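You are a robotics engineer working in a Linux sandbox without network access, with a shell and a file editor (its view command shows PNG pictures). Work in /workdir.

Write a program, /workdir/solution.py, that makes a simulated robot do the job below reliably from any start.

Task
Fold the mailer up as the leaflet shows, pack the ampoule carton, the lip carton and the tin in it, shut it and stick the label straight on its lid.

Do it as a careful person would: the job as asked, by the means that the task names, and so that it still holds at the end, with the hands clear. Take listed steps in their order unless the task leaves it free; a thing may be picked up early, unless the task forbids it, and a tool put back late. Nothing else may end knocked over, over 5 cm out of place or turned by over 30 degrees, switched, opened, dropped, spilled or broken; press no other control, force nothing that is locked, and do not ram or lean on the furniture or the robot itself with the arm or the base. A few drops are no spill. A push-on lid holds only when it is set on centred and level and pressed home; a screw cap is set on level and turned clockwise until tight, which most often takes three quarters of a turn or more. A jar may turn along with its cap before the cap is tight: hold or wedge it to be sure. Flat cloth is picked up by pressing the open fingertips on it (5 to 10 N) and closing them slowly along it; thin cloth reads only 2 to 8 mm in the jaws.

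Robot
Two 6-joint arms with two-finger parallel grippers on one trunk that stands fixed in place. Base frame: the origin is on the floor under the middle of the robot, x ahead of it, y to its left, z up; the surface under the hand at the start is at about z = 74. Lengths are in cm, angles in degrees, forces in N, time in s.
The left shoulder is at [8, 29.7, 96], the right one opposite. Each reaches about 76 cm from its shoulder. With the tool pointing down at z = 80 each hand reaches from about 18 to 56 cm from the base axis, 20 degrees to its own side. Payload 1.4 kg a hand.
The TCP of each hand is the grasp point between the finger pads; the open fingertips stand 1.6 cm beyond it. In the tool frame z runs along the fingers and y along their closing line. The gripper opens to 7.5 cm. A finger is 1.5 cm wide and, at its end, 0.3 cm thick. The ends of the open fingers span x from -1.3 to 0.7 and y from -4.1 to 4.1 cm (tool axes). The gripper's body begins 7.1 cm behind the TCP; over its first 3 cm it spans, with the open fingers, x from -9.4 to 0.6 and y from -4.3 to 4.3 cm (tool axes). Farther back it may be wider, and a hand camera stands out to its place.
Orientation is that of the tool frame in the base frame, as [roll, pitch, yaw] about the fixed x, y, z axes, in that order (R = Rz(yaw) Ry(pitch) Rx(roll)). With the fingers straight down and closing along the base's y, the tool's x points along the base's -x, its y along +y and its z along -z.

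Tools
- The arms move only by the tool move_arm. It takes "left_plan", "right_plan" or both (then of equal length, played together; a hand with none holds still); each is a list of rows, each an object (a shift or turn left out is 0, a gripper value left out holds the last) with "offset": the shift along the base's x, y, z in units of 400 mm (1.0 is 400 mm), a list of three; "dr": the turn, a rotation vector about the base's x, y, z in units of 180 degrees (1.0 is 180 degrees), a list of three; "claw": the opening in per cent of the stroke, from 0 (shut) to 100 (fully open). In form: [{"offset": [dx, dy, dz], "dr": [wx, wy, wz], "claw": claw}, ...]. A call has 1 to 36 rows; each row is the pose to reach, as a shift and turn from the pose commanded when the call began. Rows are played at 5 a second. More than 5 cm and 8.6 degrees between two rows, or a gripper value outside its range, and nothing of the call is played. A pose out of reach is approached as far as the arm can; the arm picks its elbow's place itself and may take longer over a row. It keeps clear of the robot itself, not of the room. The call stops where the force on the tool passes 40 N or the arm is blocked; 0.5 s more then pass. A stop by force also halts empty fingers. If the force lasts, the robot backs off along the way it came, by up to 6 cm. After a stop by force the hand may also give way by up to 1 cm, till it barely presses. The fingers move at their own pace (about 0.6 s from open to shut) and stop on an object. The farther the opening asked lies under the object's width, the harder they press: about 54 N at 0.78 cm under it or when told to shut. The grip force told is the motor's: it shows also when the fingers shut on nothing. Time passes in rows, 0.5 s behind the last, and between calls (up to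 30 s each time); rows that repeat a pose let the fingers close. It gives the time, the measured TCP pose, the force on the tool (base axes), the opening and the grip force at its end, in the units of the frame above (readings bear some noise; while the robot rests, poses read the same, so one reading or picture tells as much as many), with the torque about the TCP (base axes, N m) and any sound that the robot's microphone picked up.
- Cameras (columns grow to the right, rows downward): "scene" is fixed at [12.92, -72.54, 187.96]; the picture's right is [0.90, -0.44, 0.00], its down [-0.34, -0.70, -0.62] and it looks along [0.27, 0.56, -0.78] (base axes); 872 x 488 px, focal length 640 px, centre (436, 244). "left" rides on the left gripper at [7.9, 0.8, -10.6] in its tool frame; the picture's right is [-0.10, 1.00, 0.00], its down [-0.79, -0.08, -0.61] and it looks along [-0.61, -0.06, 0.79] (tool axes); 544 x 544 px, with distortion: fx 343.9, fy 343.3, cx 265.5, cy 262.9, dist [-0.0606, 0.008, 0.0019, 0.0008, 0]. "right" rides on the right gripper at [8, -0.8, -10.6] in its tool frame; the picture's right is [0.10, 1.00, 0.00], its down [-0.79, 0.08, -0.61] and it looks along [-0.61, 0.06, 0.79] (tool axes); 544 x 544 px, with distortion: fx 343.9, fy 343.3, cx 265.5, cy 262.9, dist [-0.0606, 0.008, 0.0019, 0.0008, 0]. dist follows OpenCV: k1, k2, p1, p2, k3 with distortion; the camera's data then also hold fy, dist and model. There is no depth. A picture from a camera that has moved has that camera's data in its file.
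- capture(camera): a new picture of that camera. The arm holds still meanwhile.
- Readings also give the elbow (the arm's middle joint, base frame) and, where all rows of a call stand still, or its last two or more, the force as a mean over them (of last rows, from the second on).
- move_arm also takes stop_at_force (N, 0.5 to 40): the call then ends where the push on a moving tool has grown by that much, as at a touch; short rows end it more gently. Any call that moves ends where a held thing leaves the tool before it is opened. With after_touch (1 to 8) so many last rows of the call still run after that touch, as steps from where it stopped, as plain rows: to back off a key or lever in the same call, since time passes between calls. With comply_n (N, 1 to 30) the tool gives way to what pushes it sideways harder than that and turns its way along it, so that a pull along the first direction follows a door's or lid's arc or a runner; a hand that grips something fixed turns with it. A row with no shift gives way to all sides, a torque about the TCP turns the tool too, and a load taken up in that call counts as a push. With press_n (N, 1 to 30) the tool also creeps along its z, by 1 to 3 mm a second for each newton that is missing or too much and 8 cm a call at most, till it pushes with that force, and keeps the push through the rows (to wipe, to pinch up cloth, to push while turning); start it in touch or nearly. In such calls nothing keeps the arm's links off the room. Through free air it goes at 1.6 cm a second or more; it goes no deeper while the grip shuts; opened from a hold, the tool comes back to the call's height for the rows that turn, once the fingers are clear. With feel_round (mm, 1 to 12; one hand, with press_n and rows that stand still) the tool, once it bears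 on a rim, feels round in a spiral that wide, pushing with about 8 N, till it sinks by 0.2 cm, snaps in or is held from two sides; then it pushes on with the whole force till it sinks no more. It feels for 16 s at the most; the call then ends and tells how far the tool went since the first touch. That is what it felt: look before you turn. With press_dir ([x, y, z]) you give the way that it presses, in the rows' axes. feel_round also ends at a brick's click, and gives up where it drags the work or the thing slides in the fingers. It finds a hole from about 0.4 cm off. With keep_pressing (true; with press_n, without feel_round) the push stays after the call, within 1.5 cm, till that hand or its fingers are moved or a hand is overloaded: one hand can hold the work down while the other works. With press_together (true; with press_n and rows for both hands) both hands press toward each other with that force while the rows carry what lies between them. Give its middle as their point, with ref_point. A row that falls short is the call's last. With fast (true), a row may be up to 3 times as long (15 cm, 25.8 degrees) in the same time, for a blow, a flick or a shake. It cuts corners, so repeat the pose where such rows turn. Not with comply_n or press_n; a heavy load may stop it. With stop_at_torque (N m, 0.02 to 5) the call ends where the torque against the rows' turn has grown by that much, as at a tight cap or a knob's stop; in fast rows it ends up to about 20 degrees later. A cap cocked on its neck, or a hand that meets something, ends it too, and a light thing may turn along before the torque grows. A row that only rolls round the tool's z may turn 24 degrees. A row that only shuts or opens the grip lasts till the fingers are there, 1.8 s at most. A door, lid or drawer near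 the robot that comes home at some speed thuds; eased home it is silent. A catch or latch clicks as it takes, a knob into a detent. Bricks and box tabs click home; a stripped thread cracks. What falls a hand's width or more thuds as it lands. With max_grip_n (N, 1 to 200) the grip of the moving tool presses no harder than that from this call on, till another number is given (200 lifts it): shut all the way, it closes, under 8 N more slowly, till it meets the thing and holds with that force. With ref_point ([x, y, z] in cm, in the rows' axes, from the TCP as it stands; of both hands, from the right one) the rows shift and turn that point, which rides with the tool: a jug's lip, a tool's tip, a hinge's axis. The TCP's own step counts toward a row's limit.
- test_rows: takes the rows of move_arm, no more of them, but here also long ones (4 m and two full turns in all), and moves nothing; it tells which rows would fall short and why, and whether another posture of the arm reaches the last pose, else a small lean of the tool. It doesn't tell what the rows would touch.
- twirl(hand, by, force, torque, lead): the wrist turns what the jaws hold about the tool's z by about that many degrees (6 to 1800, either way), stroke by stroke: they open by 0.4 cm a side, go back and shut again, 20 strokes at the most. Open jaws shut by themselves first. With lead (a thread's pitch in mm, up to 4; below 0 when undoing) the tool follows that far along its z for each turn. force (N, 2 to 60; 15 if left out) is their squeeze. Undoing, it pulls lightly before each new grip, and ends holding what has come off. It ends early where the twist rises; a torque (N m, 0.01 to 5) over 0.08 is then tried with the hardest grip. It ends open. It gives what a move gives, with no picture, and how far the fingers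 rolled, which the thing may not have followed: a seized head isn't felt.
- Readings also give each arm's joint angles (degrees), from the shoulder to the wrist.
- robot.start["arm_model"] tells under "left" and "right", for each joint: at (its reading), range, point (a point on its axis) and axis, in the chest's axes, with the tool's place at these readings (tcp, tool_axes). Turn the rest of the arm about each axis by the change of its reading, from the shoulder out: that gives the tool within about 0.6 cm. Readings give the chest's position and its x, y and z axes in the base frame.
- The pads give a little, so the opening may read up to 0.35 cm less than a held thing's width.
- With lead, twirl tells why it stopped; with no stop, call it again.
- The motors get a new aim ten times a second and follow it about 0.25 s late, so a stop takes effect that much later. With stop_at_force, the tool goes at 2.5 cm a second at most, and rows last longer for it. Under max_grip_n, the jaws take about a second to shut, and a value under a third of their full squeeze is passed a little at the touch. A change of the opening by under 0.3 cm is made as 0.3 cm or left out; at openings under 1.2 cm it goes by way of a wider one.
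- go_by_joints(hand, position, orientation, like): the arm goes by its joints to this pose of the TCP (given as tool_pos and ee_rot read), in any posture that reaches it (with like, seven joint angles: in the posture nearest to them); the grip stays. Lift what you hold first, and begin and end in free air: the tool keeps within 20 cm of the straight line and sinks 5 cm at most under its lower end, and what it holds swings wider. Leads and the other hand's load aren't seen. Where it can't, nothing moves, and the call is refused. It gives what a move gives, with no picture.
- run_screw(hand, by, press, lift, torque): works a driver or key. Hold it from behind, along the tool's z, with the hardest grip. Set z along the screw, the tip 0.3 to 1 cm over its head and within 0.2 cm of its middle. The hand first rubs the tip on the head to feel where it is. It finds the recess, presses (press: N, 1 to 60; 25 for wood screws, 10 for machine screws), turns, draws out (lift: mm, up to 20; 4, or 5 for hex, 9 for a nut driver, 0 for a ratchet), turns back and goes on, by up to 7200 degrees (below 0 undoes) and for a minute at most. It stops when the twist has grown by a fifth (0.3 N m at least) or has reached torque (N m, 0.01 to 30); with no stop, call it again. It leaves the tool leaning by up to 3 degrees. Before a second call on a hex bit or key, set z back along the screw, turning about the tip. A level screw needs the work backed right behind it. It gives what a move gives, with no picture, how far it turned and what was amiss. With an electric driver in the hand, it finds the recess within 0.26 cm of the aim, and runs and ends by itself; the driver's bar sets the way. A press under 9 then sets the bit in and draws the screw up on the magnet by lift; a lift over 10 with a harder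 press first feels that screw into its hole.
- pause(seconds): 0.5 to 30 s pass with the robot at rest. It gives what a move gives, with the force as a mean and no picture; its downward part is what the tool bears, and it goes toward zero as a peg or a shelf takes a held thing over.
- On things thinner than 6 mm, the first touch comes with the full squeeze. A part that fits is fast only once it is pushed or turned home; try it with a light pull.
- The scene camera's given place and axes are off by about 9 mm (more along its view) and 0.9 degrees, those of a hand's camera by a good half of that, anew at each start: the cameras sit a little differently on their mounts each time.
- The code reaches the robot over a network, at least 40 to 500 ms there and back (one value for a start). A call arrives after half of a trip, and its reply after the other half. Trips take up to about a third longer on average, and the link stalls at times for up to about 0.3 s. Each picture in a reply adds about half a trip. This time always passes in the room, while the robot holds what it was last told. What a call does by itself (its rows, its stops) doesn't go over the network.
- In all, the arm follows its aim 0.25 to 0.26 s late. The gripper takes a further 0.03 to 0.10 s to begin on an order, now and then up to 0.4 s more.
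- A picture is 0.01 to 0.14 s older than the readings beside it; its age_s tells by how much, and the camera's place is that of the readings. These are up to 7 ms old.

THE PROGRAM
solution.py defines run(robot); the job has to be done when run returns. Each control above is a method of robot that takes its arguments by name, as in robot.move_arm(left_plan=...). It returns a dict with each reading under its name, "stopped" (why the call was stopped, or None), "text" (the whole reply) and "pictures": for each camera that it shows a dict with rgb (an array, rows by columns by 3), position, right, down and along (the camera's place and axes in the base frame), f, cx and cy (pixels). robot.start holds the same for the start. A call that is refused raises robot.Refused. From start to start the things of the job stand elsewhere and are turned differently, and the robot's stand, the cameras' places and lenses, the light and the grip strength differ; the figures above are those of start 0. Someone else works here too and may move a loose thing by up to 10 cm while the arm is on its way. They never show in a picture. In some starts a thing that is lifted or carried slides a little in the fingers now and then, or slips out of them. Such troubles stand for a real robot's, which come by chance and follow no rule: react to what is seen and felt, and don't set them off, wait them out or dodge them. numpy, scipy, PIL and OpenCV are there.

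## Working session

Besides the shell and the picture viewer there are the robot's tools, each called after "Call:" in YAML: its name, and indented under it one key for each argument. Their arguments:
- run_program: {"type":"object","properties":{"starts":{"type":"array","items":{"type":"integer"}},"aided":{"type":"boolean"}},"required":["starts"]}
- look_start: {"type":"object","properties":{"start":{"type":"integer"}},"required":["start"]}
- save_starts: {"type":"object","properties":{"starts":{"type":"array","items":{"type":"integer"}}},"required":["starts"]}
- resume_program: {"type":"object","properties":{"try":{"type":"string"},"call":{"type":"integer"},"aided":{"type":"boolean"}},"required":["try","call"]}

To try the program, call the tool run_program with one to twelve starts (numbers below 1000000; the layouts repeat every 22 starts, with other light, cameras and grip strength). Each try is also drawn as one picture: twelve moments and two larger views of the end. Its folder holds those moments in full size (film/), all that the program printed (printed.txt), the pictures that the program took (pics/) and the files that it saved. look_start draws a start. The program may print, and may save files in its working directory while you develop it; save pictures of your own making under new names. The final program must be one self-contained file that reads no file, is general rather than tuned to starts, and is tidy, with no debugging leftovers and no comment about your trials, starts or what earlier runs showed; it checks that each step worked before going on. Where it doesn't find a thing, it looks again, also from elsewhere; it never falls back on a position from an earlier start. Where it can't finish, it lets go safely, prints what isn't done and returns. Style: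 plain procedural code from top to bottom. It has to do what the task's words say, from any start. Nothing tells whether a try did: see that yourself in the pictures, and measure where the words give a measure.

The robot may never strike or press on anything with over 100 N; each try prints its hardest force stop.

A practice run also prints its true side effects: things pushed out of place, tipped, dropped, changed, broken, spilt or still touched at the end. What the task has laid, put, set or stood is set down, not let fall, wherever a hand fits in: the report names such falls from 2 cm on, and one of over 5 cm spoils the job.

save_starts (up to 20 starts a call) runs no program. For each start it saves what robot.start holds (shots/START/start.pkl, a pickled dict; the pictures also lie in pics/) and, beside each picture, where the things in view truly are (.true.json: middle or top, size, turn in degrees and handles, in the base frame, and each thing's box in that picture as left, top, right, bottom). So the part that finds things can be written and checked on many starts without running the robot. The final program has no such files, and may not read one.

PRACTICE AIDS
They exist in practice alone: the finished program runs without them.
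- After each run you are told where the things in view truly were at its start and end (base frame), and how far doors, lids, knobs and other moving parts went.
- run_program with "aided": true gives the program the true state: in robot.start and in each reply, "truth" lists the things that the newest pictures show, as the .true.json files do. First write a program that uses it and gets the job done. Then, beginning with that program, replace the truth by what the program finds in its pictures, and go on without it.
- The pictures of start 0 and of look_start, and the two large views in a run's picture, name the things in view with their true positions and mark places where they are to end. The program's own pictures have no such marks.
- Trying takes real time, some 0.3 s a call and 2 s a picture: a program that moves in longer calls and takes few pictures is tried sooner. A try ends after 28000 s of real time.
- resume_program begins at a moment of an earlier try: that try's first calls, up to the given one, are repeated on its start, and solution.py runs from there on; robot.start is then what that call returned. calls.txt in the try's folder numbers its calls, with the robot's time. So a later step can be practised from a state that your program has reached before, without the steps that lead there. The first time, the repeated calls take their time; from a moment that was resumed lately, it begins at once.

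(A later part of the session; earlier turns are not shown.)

```bash
cd /workdir; wc -l src/*.py dev/*.py
```

```text
   302 src/10_arm.py
   248 src/20_mailer.py
   250 src/30_vision.py
   232 src/35_look.py
   372 src/40_fold.py
   148 src/45_walls.py
    73 src/50_pack.py
   102 src/55_lid.py
    80 src/60_label.py
    80 src/70_run.py
   145 dev/aid.py
    24 dev/all.py
    34 dev/base.py
     7 dev/box.py
    26 dev/coll.py
    19 dev/coll0.py
    27 dev/e2.py
    56 dev/e3.py
    32 dev/e_lift.py
     9 dev/ed.py
    74 dev/exp.py
    38 dev/kin.py
    11 dev/lay.py
    12 dev/p1.py
    15 dev/p2.py
    12 dev/p3.py
    15 dev/p4.py
    36 dev/probe2.py
     1 dev/probes.py
    44 dev/pry.py
     9 dev/s1.py
    14 dev/sheet.py
    13 dev/t1.py
     6 dev/t10.py
    24 dev/t11.py
    29 dev/t2.py
    17 dev/t3.py
    21 dev/t4.py
    33 dev/t5.py
    48 dev/t6.py
     8 dev/t7.py
    26 dev/t8.py
    16 dev/t9.py
     6 dev/truthlook.py
    43 dev/vis.py
  2837 total
```

```bash
cd /workdir; cat src/10_arm.py
```

```text
"""Folds the mailer, packs the three goods in it, shuts it and sticks the label on its lid.

Lengths are in cm, angles in degrees and forces in N. Places on the mailer are given as
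(u, v, z): u along the floor to the right, v toward the lid, z above the table. A hand's
strokes are written as for the right hand, and mirrored in u for the left.
"""
import re
from collections import namedtuple
from itertools import product
from types import SimpleNamespace

import cv2
import numpy as np
from scipy.optimize import least_squares
from scipy.spatial import cKDTree
from scipy.spatial.transform import Rotation

HANDS = ('left', 'right')
OTHER = {'left': 'right', 'right': 'left'}
OUTWARD = {'left': -1, 'right': 1}
TABLE = 74.0
X, Y, Z = np.eye(3)
S = SimpleNamespace()


class Failed(Exception):
    """A step that could not be done."""


# ---------------------------------------------------------------- geometry

def about(axis, degrees):
    return Rotation.from_rotvec(np.multiply.outer(degrees, axis), degrees=True).as_matrix()


def turn_between(a, b):
    """The rotation vector, in degrees, that takes orientation a to b."""
    return Rotation.from_matrix(b @ np.swapaxes(a, -1, -2)).as_rotvec(degrees=True)


def turned(vector):
    return Rotation.from_rotvec(vector, degrees=True).as_matrix()


def cos_sin(degrees):
    return np.cos(np.radians(degrees)), np.sin(np.radians(degrees))


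def wrap(degrees, period=360):
    return (degrees + period / 2) % period - period / 2


def length(vectors):
    return np.linalg.norm(vectors, axis=-1)


# ---------------------------------------------------------------- the arms

LIMITS = np.array([[-148, 173], [-88, 118], [22, 175], [-88, 88], [2, 178], [-118, 118]], float)
STIFFNESS = np.array([80, 80, 80, 10, 10, 10.0])
JOINT_FRICTION = np.array([0.3, 0.9, 0.55, 0.45, 0.4, 0.4])
TOOL_DOWN = np.diag([-1.0, 1.0, -1.0])
FINGERTIP = 1.6
WRIST_TO_TIP = np.array([4.4, 0, 16.63 + FINGERTIP])
FULL_GAP = 7.5
BEAM, SHOULDER_RADIUS = (16.3, 88.7), 6.5


def row_of_balls(link, first, last, radius, count):
    return [(link, *centre, radius) for centre in np.linspace(first, last, count)]


# Link (upper arm, forearm, wrist, hand), centre in that link's frame and radius.
ARM_BALLS = np.array(
    row_of_balls(0, (0, 0, 13), (0, 0, 26.4), 4.2, 3)
    + row_of_balls(1, (0, 0, 0), (2.3, 0, 6), 5.5, 2)
    + row_of_balls(1, (4, 0, 7), (21, 0, 5), 3.2, 6)
    + row_of_balls(1, (24.6, 0, 6), (24.6, 0, 6), 4.6, 1)
    + row_of_balls(1, (26.5, -4, 6), (26.5, 4, 6), 1.6, 2)
    + row_of_balls(2, (8, -2, 1), (8, -2, 1), 2.2, 1)
    + row_of_balls(2, (0.4, 0, 6), (4.5, 0, 2.6), 2.9, 3)
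    + row_of_balls(2, (5, 0, 0), (7.2, 0, -1.2), 2.8, 2)
    + row_of_balls(2, (7.5, 0, 1), (7.5, 0, 2.4), 2.6, 2)
    + row_of_balls(3, (-4.4, 0, -19.6), (-4.4, 0, -13.6), 3.0, 3)
    + row_of_balls(3, (-8, -2.9, -10.2), (-0.8, -2.9, -10.2), 1.6, 4)
    + row_of_balls(3, (-8, 2.9, -10.2), (-0.8, 2.9, -10.2), 1.6, 4)
    + row_of_balls(3, (-8, 0, -10.2), (-0.8, 0, -10.2), 1.6, 2)
    + row_of_balls(3, (1, 0, -13.1), (6, 0, -13.1), 1.2, 3)
    + row_of_balls(3, (8.5, 0, -13), (8.5, 0, -13), 2.2, 1))
# A finger and its link as balls: centre from the fingertip, and radius.
FINGER_BALLS = np.array([(0, 0.15, -0.5, 0.5), (-0.4, 0.3, -2, 0.7), (0, 0.5, -4, 0.7), (-2.3, 0.5, -4, 0.7),
                         (-0.2, 0.8, -6.6, 0.9), (-2.2, 0.8, -6.6, 0.9), (-4.2, 0.8, -6.6, 0.9), (-4.2, 3.1, -8, 0.8)])

NO_LOAD = np.zeros((0, 4))
# An arm's error: the offsets of its six joints, and a shift and a turn of the fingertips in the base frame.
NO_ERROR = np.zeros(12)

# A waypoint: the middle between the fingertips, the tool's axes, the push and the opening.
Way = namedtuple('Way', 'p R push gap')


def shoulder(hand):
    return np.array([6, -30.0 * OUTWARD[hand], 96])


def joints_for(hand, p, R):
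    """Joint angles for stacks of fingertip poses; an elbow angle of zero marks those out of reach."""
    side = -OUTWARD[hand]
    wrist = p - R @ WRIST_TO_TIP - shoulder(hand)
    azimuth = np.degrees(np.arctan2(wrist[:, 1], wrist[:, 0]))
    pitch, roll, spin = Rotation.from_matrix(about(Z, -azimuth) @ R @ TOOL_DOWN).as_euler('YXZ', degrees=True).T
    out = length(wrist[:, :2]) - 2 + 7.4 * cos_sin(pitch)[1]
    up = wrist[:, 2] + 7.4 * cos_sin(pitch)[0]
    upper, fore = 26.4, np.hypot(24.5, 6)
    cosine = (out ** 2 + up ** 2 - upper ** 2 - fore ** 2) / (2 * upper * fore)
    bend = np.arccos(np.clip(cosine, -1, 1))
    second = np.degrees(np.arctan2(out, up) - np.arctan2(fore * np.sin(bend), upper + fore * np.cos(bend)))
    third = np.degrees(bend + np.arctan2(6, 24.5)) - 100 * np.maximum(cosine - 1, 0)
    return np.column_stack([-side * azimuth, second, third, pitch - second - third + 180, 90 + side * roll, side * spin])


def link_frames(hand, q, error):
    """Origins and axes of the upper arm, the forearm, the wrist and the fingertips."""
    side, q = -OUTWARD[hand], q + error[:6]
    swing = about(Z, -side * q[:, 0])
    upper = swing @ about(Y, q[:, 1])
    fore = upper @ about(Y, q[:, 2] - 90)
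    wrist = fore @ about(Y, q[:, 3] - 90)
    tool = wrist @ about(X, side * (q[:, 4] - 90)) @ about(Z, side * q[:, 5]) @ TOOL_DOWN
    root = shoulder(hand) + error[6:9] + swing @ [2, 0, 0]
    elbow = root + upper @ [0, 0, 26.4]
    joint = elbow + fore @ [24.5, 0, 6] + wrist @ [0, 0, -7.4]
    return np.stack([root, elbow, joint, joint + tool @ WRIST_TO_TIP], 1), np.stack([upper, fore, wrist, turned(error[9:]) @ tool], 1)


def tip_poses(hand, q, error=NO_ERROR):
    origins, axes = link_frames(hand, q, error)
    return origins[:, 3], axes[:, 3]


def joints_of(hand, ways, error=NO_ERROR):
    return joints_for(hand, np.array([w.p for w in ways]) - error[6:9], turned(-error[9:]) @ np.array([w.R for w in ways])) - error[:6]


def as_true(hand, way):
    """Where the fingertips truly are when they read like this."""
    p, R = tip_poses(hand, joints_of(hand, [way]), S.error[hand])
    return way._replace(p=p[0], R=R[0])


def as_read(hand, way):
    p, R = tip_poses(hand, joints_of(hand, [way], S.error[hand]))
    return way._replace(p=p[0], R=R[0])


def yielding(hand, q):
    """By how many degrees each joint gives way to one newton at the fingertips, along each axis."""
    here = tip_poses(hand, q)[0]
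    levers = np.stack([tip_poses(hand, q + nudge)[0] - here for nudge in 0.01 * np.eye(6)], 1) / np.radians(0.01) / 100
    return np.degrees(levers / STIFFNESS[:, None])


def loaded_joints(hand, ways):
    """The joint angles of the waypoints, and those to command so that the soft joints give their push."""
    q, push = joints_of(hand, ways, S.error[hand]), np.array([w.push for w in ways])
    return q, (q + np.einsum('njk,nk->nj', yielding(hand, q), push) if push.any() else q)


def limit_margin(q):
    return min((q - LIMITS[:, 0]).min(), (LIMITS[:, 1] - q).min())


def arm_balls(hand, q, gaps, error):
    """Centres (row, ball, xyz) and radii of the balls that fill the arm, then its fingers, then what they hold."""
    origins, axes = link_frames(hand, q, error)
    link = ARM_BALLS[:, 0].astype(int)
    centres = [origins[:, link] + np.einsum('nbij,bj->nbi', axes[:, link], ARM_BALLS[:, 1:4])]
    for side in (-1, 1):
        local = (FINGER_BALLS[:, :3] + np.multiply.outer(gaps, Y / 2)[:, None]) * (1, side, 1)
        centres.append(origins[:, 3:] + np.einsum('nij,nbj->nbi', axes[:, 3], local))
    load = S.load[hand]
    centres.append(origins[:, 3:] + np.einsum('nij,bj->nbi', axes[:, 3], load[:, :3]))
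    return np.concatenate(centres, 1), np.r_[ARM_BALLS[:, 4], FINGER_BALLS[:, 3], FINGER_BALLS[:, 3], load[:, 3]]


def between(a, b, share):
    return Way(a.p + share * (b.p - a.p), turned(share * turn_between(a.R, b.R)) @ a.R,
               a.push + share * (b.push - a.push), a.gap + share * (b.gap - a.gap))


def steps_between(a, b, cm, degrees):
    return max(1, int(np.ceil(max(length(b.p - a.p) / cm, length(turn_between(a.R, b.R)) / degrees,
                                  length(b.push - a.push) / 8, abs(b.gap - a.gap) / (1.2 * cm)))))


def filled(plans, cm, degrees):
    """The hands' waypoints with steps between them, in equal number for each hand."""
    dense = {hand: [ways[0]] for hand, ways in plans.items()}
    for k in range(1, len(next(iter(plans.values())))):
        count = max(steps_between(ways[k - 1], ways[k], cm, degrees) for ways in plans.values())
        for hand, ways in plans.items():
            dense[hand] += [between(ways[k - 1], ways[k], (i + 1) / count) for i in range(count)]
    return dense


# ---------------------------------------------------------------- moving

def reading(hand):
    """The fingertips' pose as the robot reads it."""
    R = Rotation.from_euler('xyz', S.reply[hand + '_ee_rot'], degrees=True).as_matrix()
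    return Way(S.reply[hand + '_tool_pos'] + FINGERTIP * R[:, 2], R, np.zeros(3), S.reply[hand + '_finger_gap'])


def felt(hand):
    """The push of the fingertips, from how far the joints lag behind their command."""
    now, sent = joints_of(hand, [reading(hand), S.sent[hand]])
    return np.linalg.lstsq(yielding(hand, now[None])[0], sent - now - S.lead[hand] * JOINT_FRICTION)[0]


def start_from_reading(hand, gap):
    S.sent[hand] = reading(hand)._replace(gap=gap)
    S.aim[hand], S.lead[hand] = as_true(hand, S.sent[hand]), np.zeros(6)


def commands(hand, ways):
    """Poses to command for these waypoints, ahead of them by the load and by the joints' friction."""
    q = loaded_joints(hand, ways)[1]
    if limit_margin(q[1:]) < -3:
        raise Failed(f'the {hand} hand cannot reach a place')
    leads = [S.lead[hand]]
    for step in np.diff(q, axis=0):
        leads.append(np.clip(leads[-1] + step / 0.25, -1, 1))
    S.lead[hand] = leads[-1]
    q = np.clip(q + np.array(leads) * JOINT_FRICTION, LIMITS[:, 0] + 0.5, LIMITS[:, 1] - 0.5)
    poses = [Way(p, R, np.zeros(3), w.gap) for p, R, w in zip(*tip_poses(hand, q), ways)]
    return [S.sent[hand]] + poses[1:]


def row_for(origin, way):
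    shift = way.p - origin.p - FINGERTIP * (way.R[:, 2] - origin.R[:, 2])
    return {'offset': (shift / 40).tolist(), 'dr': (turn_between(origin.R, way.R) / 180).tolist(),
            'claw': float(np.clip(100 * way.gap / FULL_GAP, 0, 100))}


def move(plans, cm=3.5, degrees=7, settle=1, carrying=False, **options):
    """Takes the hands through their waypoints together. Tells whether they got there.

    Card that slides off a finger, or a jolt, also stops a call; unless a thing is being carried, the hands then go on.
    """
    dense = filled({hand: [S.aim[hand], *ways] for hand, ways in plans.items()}, cm, degrees)
    rows = {hand: commands(hand, ways) for hand, ways in dense.items()}
    rows = {hand: ways + ways[-1:] * settle for hand, ways in rows.items()}
    patience = 0 if carrying else 8
    while True:
        rows = filled({hand: [S.sent[hand], *ways[1:]] for hand, ways in rows.items()}, 4.6, 8.3)
        S.reply = S.robot.move_arm(**{hand + '_plan': [row_for(ways[0], w) for w in ways[1:37]]
                                      for hand, ways in rows.items()}, **options)
        stopped, fell_short = S.reply['stopped'] or '', 'out of reach' in S.reply['text']
        S.clicks += S.reply['text'].count('click')
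        if stopped or fell_short:
            S.wariness += 0.8 * fell_short
            held, aims, leads = dict(S.sent), dict(S.aim), dict(S.lead)
            for hand in HANDS if stopped else plans:
                start_from_reading(hand, S.sent[hand].gap)
            patience -= 1 if 'left the tool' in stopped else 3 if 'force' in stopped else 9
            row = re.search(r'row (\d+)', stopped)
            if patience < 0 or fell_short or not row:
                return False
            S.aim, S.lead = aims, leads
            rows = {hand: ways[:1] + ways[max(int(row[1]) - 1, 1):] for hand, ways in rows.items()}
            rows = {hand: rows.get(hand, [held[hand]] * len(rows[next(iter(rows))])) for hand in HANDS}
            continue
        rows = {hand: ways[min(36, len(ways) - 1):] for hand, ways in rows.items()}
        S.sent.update({hand: ways[0] for hand, ways in rows.items()})
        if len(rows[next(iter(rows))]) == 1:
            S.aim.update({hand: ways[-1] for hand, ways in plans.items()})
            return True


def together(plans, cm=1.2, **options):
    if not move(plans, cm, **options):
        raise Failed('a hand was stopped on its way')


def stroke(hand, ways, cm=1.2, **options):
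    together({hand: ways}, cm, **options)


def grip(hand, gap, force=200, wait=0):
    stroke(hand, [S.aim[hand]._replace(gap=gap)], cm=FULL_GAP, settle=1 + round(5 * wait), max_grip_n=force)


def true_up(hand):
    """In free air a hand rests where it is sent. If it does not, a row was cut short, and the command is put right."""
    p, R = tip_poses(hand, joints_of(hand, [reading(hand)]) + S.lead[hand] * JOINT_FRICTION)
    if length(p[0] - S.sent[hand].p) > 0.6 or length(turn_between(R[0], S.sent[hand].R)) > 2.5:
        S.sent[hand] = S.sent[hand]._replace(p=p[0], R=R[0])
        stroke(hand, [S.aim[hand]])


def shifted(way, shift):
    return way._replace(p=way.p + shift, push=np.zeros(3))
```

```bash
cd /workdir; cat src/20_mailer.py
```

```text
# ---------------------------------------------------------------- the mailer

CARD = 0.3
FLOOR_U, FLOOR_V, WALL = 10.33, 5.65, 6.8
EAR_U, TOP_U, INNER_U, FLAP_U = 10.0, 17.12, 17.8, 24.32
LID_V, TUCK_V, WING_U = 12.45, 23.38, 9.25
EAR = np.array([(EAR_U, 6.03), (15.1, 6.03), (15.1, 10.75), (12.7, 12.1), (EAR_U, 12.2)])
WING = np.array([(WING_U, 12.72), (10.2, 12.85), (11.4, 13.35), (13.05, 14.7), (15.02, 17.3), (15.02, 20.7), (WING_U, 22.85)])
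NOTCH = np.array([(-1.15, 0), (-0.95, 0.55), (-0.55, 0.92), (0, 1.05), (0.55, 0.92), (0.95, 0.55), (1.15, 0)]) - (0, LID_V)
TAB = np.array([(FLAP_U, 1.85), (FLAP_U + 0.25, 2.2), (FLAP_U + 0.25, 3.65), (FLAP_U, 4.0)])

# A panel: the one it hangs on, a point of its hinge, the way it runs from there, and its flat outline.
Panel = namedtuple('Panel', 'parent hinge runs outline')


def rectangle(u0, u1, v0, v1):
    return np.array([(u0, v0), (u1, v0), (u1, v1), (u0, v1)])


def blank_panels():
    panels = {
        'floor': Panel(None, (0, 0), Y, rectangle(-FLOOR_U, FLOOR_U, -FLOOR_V, FLOOR_V)),
        'front wall': Panel('floor', (0, -FLOOR_V), -Y, np.vstack([rectangle(EAR_U, -EAR_U, -FLOOR_V, -LID_V)[[3, 0, 1, 2]], NOTCH])),
        'back wall': Panel('floor', (0, FLOOR_V), Y, rectangle(-EAR_U, EAR_U, FLOOR_V, LID_V)),
        'lid': Panel('back wall', (0, LID_V), Y, rectangle(-WING_U, WING_U, LID_V, TUCK_V)),
        'tuck flap': Panel('lid', (0, TUCK_V), Y, np.array([(-8.75, TUCK_V), (8.75, TUCK_V), (8.75, 27.5), (8.2, 28.9),
                                                           (6.8, 29.5), (-6.8, 29.5), (-8.2, 28.9), (-8.75, 27.5)]))}
    for side, s in OUTWARD.items():
        for name, parent, hinge, outline in (
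                ('front ear', 'front wall', EAR_U, EAR * (1, -1)),
                ('back ear', 'back wall', EAR_U, EAR),
                ('wing', 'lid', WING_U, WING),
                ('outer wall', 'floor', FLOOR_U, rectangle(FLOOR_U, TOP_U, -FLOOR_V, FLOOR_V)),
                ('wall top', side + ' outer wall', TOP_U, rectangle(TOP_U, INNER_U, -5.35, 5.35)),
                ('inner wall', side + ' wall top', INNER_U,
                 np.array([(INNER_U, -5.3), (FLAP_U, -5), *TAB[::-1] * (1, -1), *TAB, (FLAP_U, 5), (INNER_U, 5.3)]))):
            panels[f'{side} {name}'] = Panel(parent, (s * hinge, 0), s * X, outline * (s, 1))
    return panels


PANELS = blank_panels()
SLOTS = [rectangle(9.42, 9.88, 1.77, 4.12) * signs for signs in product((-1, 1), (-1, 1))]


def panel_frames(folds):
    """For each panel the turn and shift that take its flat outline to its place on the mailer."""
    frames = {None: (np.eye(3), CARD / 2 * Z)}
    for name, panel in PANELS.items():
        R, t = frames[panel.parent]
        fold, hinge = about(np.cross(panel.runs, Z), folds.get(name, 0.0)), np.array([*panel.hinge, 0])
        frames[name] = R @ fold, t + R @ (hinge - fold @ hinge)
    return frames


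def grid_in(outline, step):
    low, high = outline.min(0), outline.max(0)
    axes = [np.linspace(a, b, int(np.ceil((b - a) / step)) + 1) for a, b in zip(low, high)]
    contour = outline.astype(np.float32)
    return np.array([p for p in product(*axes) if cv2.pointPolygonTest(contour, p, True) > -0.2])


def along_outline(outline, step):
    return np.vstack([np.linspace(a, b, int(np.ceil(length(b - a) / step)), endpoint=False)
                      for a, b in zip(outline, np.roll(outline, -1, 0))])


PANEL_POINTS = {name: grid_in(panel.outline, 1.3) for name, panel in PANELS.items()}
BLANK_OUTLINE = np.pad(np.vstack([along_outline(panel.outline, 3) for panel in PANELS.values()]), ((0, 0), (0, 1)))


def placed(pose, points):
    """Points of a thing's own frame in the base frame, for its pose (x, y, yaw) on the table."""
    return np.asarray(points) @ about(Z, pose[2]).T + (pose[0], pose[1], TABLE)


def mailer_points(folds, without=()):
    frames = panel_frames(folds)
    return placed(S.mailer, np.vstack([points @ frames[name][0][:, :2].T + frames[name][1]
                                       for name, points in PANEL_POINTS.items() if name not in without]))


def edge_height(name):
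    R, t = panel_frames(S.folds)[name]
    return (PANEL_POINTS[name] @ R[:, :2].T + t)[:, 2].max()


def tool(lean=0, forward=0, yaw=0, spin=0):
    """Tool axes on the mailer. At zero the fingers point down and close along u, with the camera in front.

    The hand leans out to its own side and the fingers point forward; a spin of 90 puts the camera outside.
    """
    return about(Z, -yaw) @ about(Y, lean) @ about(X, forward) @ about(Z, spin + 90) @ TOOL_DOWN


def at(hand, place, R, gap=0.0, push=(0, 0, 0), finger=None, pose=None):
    """A waypoint on the mailer, mirrored for the left hand.

    With finger (a direction), it is the tip of the finger on that side that comes to the place.
    """
    place = np.array(place, float)
    if finger is not None:
        place -= np.sign(R[:, 1] @ finger) * gap / 2 * R[:, 1]
    pose = S.mailer if pose is None else pose
    to_base = about(Z, pose[2]) @ np.diag([OUTWARD[hand], 1, 1])
    return Way(placed(pose, np.zeros(3)) + to_base @ place, to_base @ R @ np.diag([1, OUTWARD[hand], 1]), to_base @ np.array(push, float), gap)


def dip(R):
    """How far the lowest corner of the shut fingers lies under the middle of their tips."""
    return 0.5 * abs(R[2, 0]) + 0.3 * abs(R[2, 1])


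def tip_on_mailer(hand):
    offset = as_true(hand, reading(hand)).p - placed(S.mailer, np.zeros(3))
    return offset @ about(Z, S.mailer[2]) * (OUTWARD[hand], 1, 1)


# ---------------------------------------------------------------- choosing postures and routes

CLUTTER_TOP, FEEDER_TOP = 1.5, 7.5
SIZES = {'feeder': (12, 11.8), 'label': (8, 11)}


def obstacles(without=(), sweeps=()):
    """Points of all that stands on the table, with the mailer also in the given further states of folding."""
    clouds = [mailer_points({**S.folds, **folds}, without) for folds in ({}, *sweeps)]
    for name, (width, depth) in SIZES.items():
        if name in S.places and name not in without:
            top = grid_in(rectangle(-width / 2, width / 2, -depth / 2, depth / 2), 1.5)
            clouds += [placed(S.places[name], np.c_[top, np.full(len(top), z)]) for z in np.arange(FEEDER_TOP + 0.3, 4, -1.5)]
    if 'clutter' not in without:
        clouds.append(S.clutter + CLUTTER_TOP * Z)
    points = np.vstack([*clouds, shoulder('left') - 50 * X])
    return cKDTree(points[points[:, 2] > TABLE + 0.9])


def swept(hand, ways):
    """The balls that the arm fills along these waypoints, as it stands and as it is commanded."""
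    dense = filled({hand: list(ways)}, 3, 10)[hand]
    q, commanded = loaded_joints(hand, dense)
    gaps, strain = [w.gap for w in dense], length((commanded - q)[:, 3:] * (1.4, 1, 0.5)).max()
    centres, radii = arm_balls(hand, q, gaps, S.error[hand])
    q, centres = np.vstack([q, commanded]), np.vstack([centres, arm_balls(hand, commanded, gaps, NO_ERROR)[0]])
    trees = {radius: cKDTree(centres[:, radii == radius].reshape(-1, 3)) for radius in np.unique(radii)}
    return SimpleNamespace(q=q, centres=centres, radii=radii, real=len(dense), strain=strain, trees=trees)


def room_for(arm, cloud, other):
    """For each step, the least room between an arm and the table, the things on it, the robot's body and the other arm."""
    centres = arm.centres[:arm.real]
    rooms = [(cloud.query(centres, distance_upper_bound=9)[0] - arm.radii).min(1),
             (centres[..., 2] - TABLE - arm.radii)[:, :len(ARM_BALLS)].min(1)]
    ahead, above = arm.centres[:, 5:, 0] - BEAM[0], arm.centres[:, 5:, 2] - BEAM[1]
    own = [np.hypot(np.maximum(ahead, 0), np.maximum(above, 0)) + np.minimum(np.maximum(ahead, above), 0) - arm.radii[5:],
           length(abs(arm.centres[:, 14:, :2]) - shoulder('left')[:2]) - SHOULDER_RADIUS - arm.radii[14:]]
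    for radius, tree in other.trees.items() if other else ():
        own.append(tree.query(arm.centres, distance_upper_bound=radius + 10)[0] - arm.radii - radius - 1)
    return np.concatenate([*rooms, np.hstack(own).min(1) - min(S.wariness, 2.4)]).reshape(-1, arm.real).min(0)


def trouble(hand, ways, cloud, other):
    """A cost that grows as the waypoints near the joints' limits, a stretched arm, a strained wrist or a collision."""
    arm = swept(hand, ways)
    margin = limit_margin(arm.q)
    if margin < 1:
        return 1000 - margin
    room = room_for(arm, cloud, other).min()
    return (max(7 - margin, 0) + 0.015 * max(55 - arm.q[:, 2].min(), 0) ** 2 + 0.3 * max(arm.strain - 9, 0) + 5 * max(arm.strain - 16, 0)
            + 4 * max(1.5 - room, 0) + 30 * max(0.3 - room, 0))


def standing(hand):
    return swept(hand, [S.aim[hand]])


def choose(hand, make, cloud, other, **choices):
    """The arguments for make whose waypoints are the least trouble. Of each choice the first is liked best."""
    ranked = sorted(product(*(enumerate(values) for values in choices.values())), key=lambda c: sum(k for k, _ in c))
    best, least = None, np.inf
    for combination in ranked:
        cost = 0.5 * sum(k for k, _ in combination)
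        if cost >= least:
            break
        arguments = dict(zip(choices, (value for _, value in combination)))
        cost += trouble(hand, make(**arguments), cloud, other)
        if cost < least:
            best, least = arguments, cost
    if least >= 1000:
        raise Failed(f'the {hand} hand finds no posture for its work')
    return best


def by_joints(hand, nodes):
    """Waypoints that lead from node to node evenly in all joints."""
    q = joints_of(hand, nodes, S.error[hand])
    ways = []
    for k, node in enumerate(nodes[1:]):
        if 0 in (k, len(nodes) - 2 - k) and length(node.p - nodes[k].p) == 0:
            continue
        count = steps_between(nodes[k], node, 3, 6)
        inner = tip_poses(hand, np.linspace(q[k], q[k + 1], count + 1), S.error[hand])
        gaps = np.linspace(nodes[k].gap, node.gap, count + 1)
        ways += [Way(p, R, np.zeros(3), gap) for p, R, gap in zip(*inner, gaps)][1:-1] + [node]
    return ways


def parked(hand, gap):
    return Way(np.array([31, -27.0 * OUTWARD[hand], TABLE + 20]), TOOL_DOWN, np.zeros(3), gap)


def travel(hand, goal, **options):
    """Goes through free air by the most direct route that keeps clear."""
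    here = shifted(S.aim[hand], 0)
    cloud, other, out = obstacles(), standing(OTHER[hand]), -OUTWARD[hand] * Y
    detours = [0 * Z, 5 * Z, 5 * out + 2 * Z, 3 * Z - 6 * X, 11 * Z, 7 * out + 3 * Z - 8 * X, 9 * Z - 7 * X, 12 * out + 6 * Z - 4 * X]
    best, least = None, np.inf
    for first, last in sorted(product(detours, detours), key=lambda pair: length(np.array(pair)).sum()):
        cost = 0.15 * (length(first) + length(last))
        if cost >= least:
            break
        ways = by_joints(hand, [here, shifted(here, first), shifted(goal, last), goal])
        arm = swept(hand, [here, *ways])
        if limit_margin(arm.q) > -2:
            room = room_for(arm, cloud, other)
            cost += (np.maximum(3 - room, 0) ** 2).sum() + 30 * max(0.5 - room.min(), 0) + max(3 - limit_margin(arm.q), 0)
            if cost < least:
                best, least = ways, cost
    if best is None:
        raise Failed(f'the {hand} hand finds no way to its work')
    stroke(hand, best, cm=4, degrees=8, **options)
    true_up(hand)


def park(hand):
    travel(hand, parked(hand, S.aim[hand].gap))


def arrive(goals):
    """Brings both hands to their goals, the one first that the other is less in the way of."""
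    cloud = obstacles()
    costs = {hand: trouble(hand, [goal], cloud, standing(OTHER[hand])) for hand, goal in goals.items()}
    order = sorted(goals, key=costs.get)
    if costs[order[0]] > 6:
        park(order[1])
    for hand in order:
        travel(hand, goals[hand])
```

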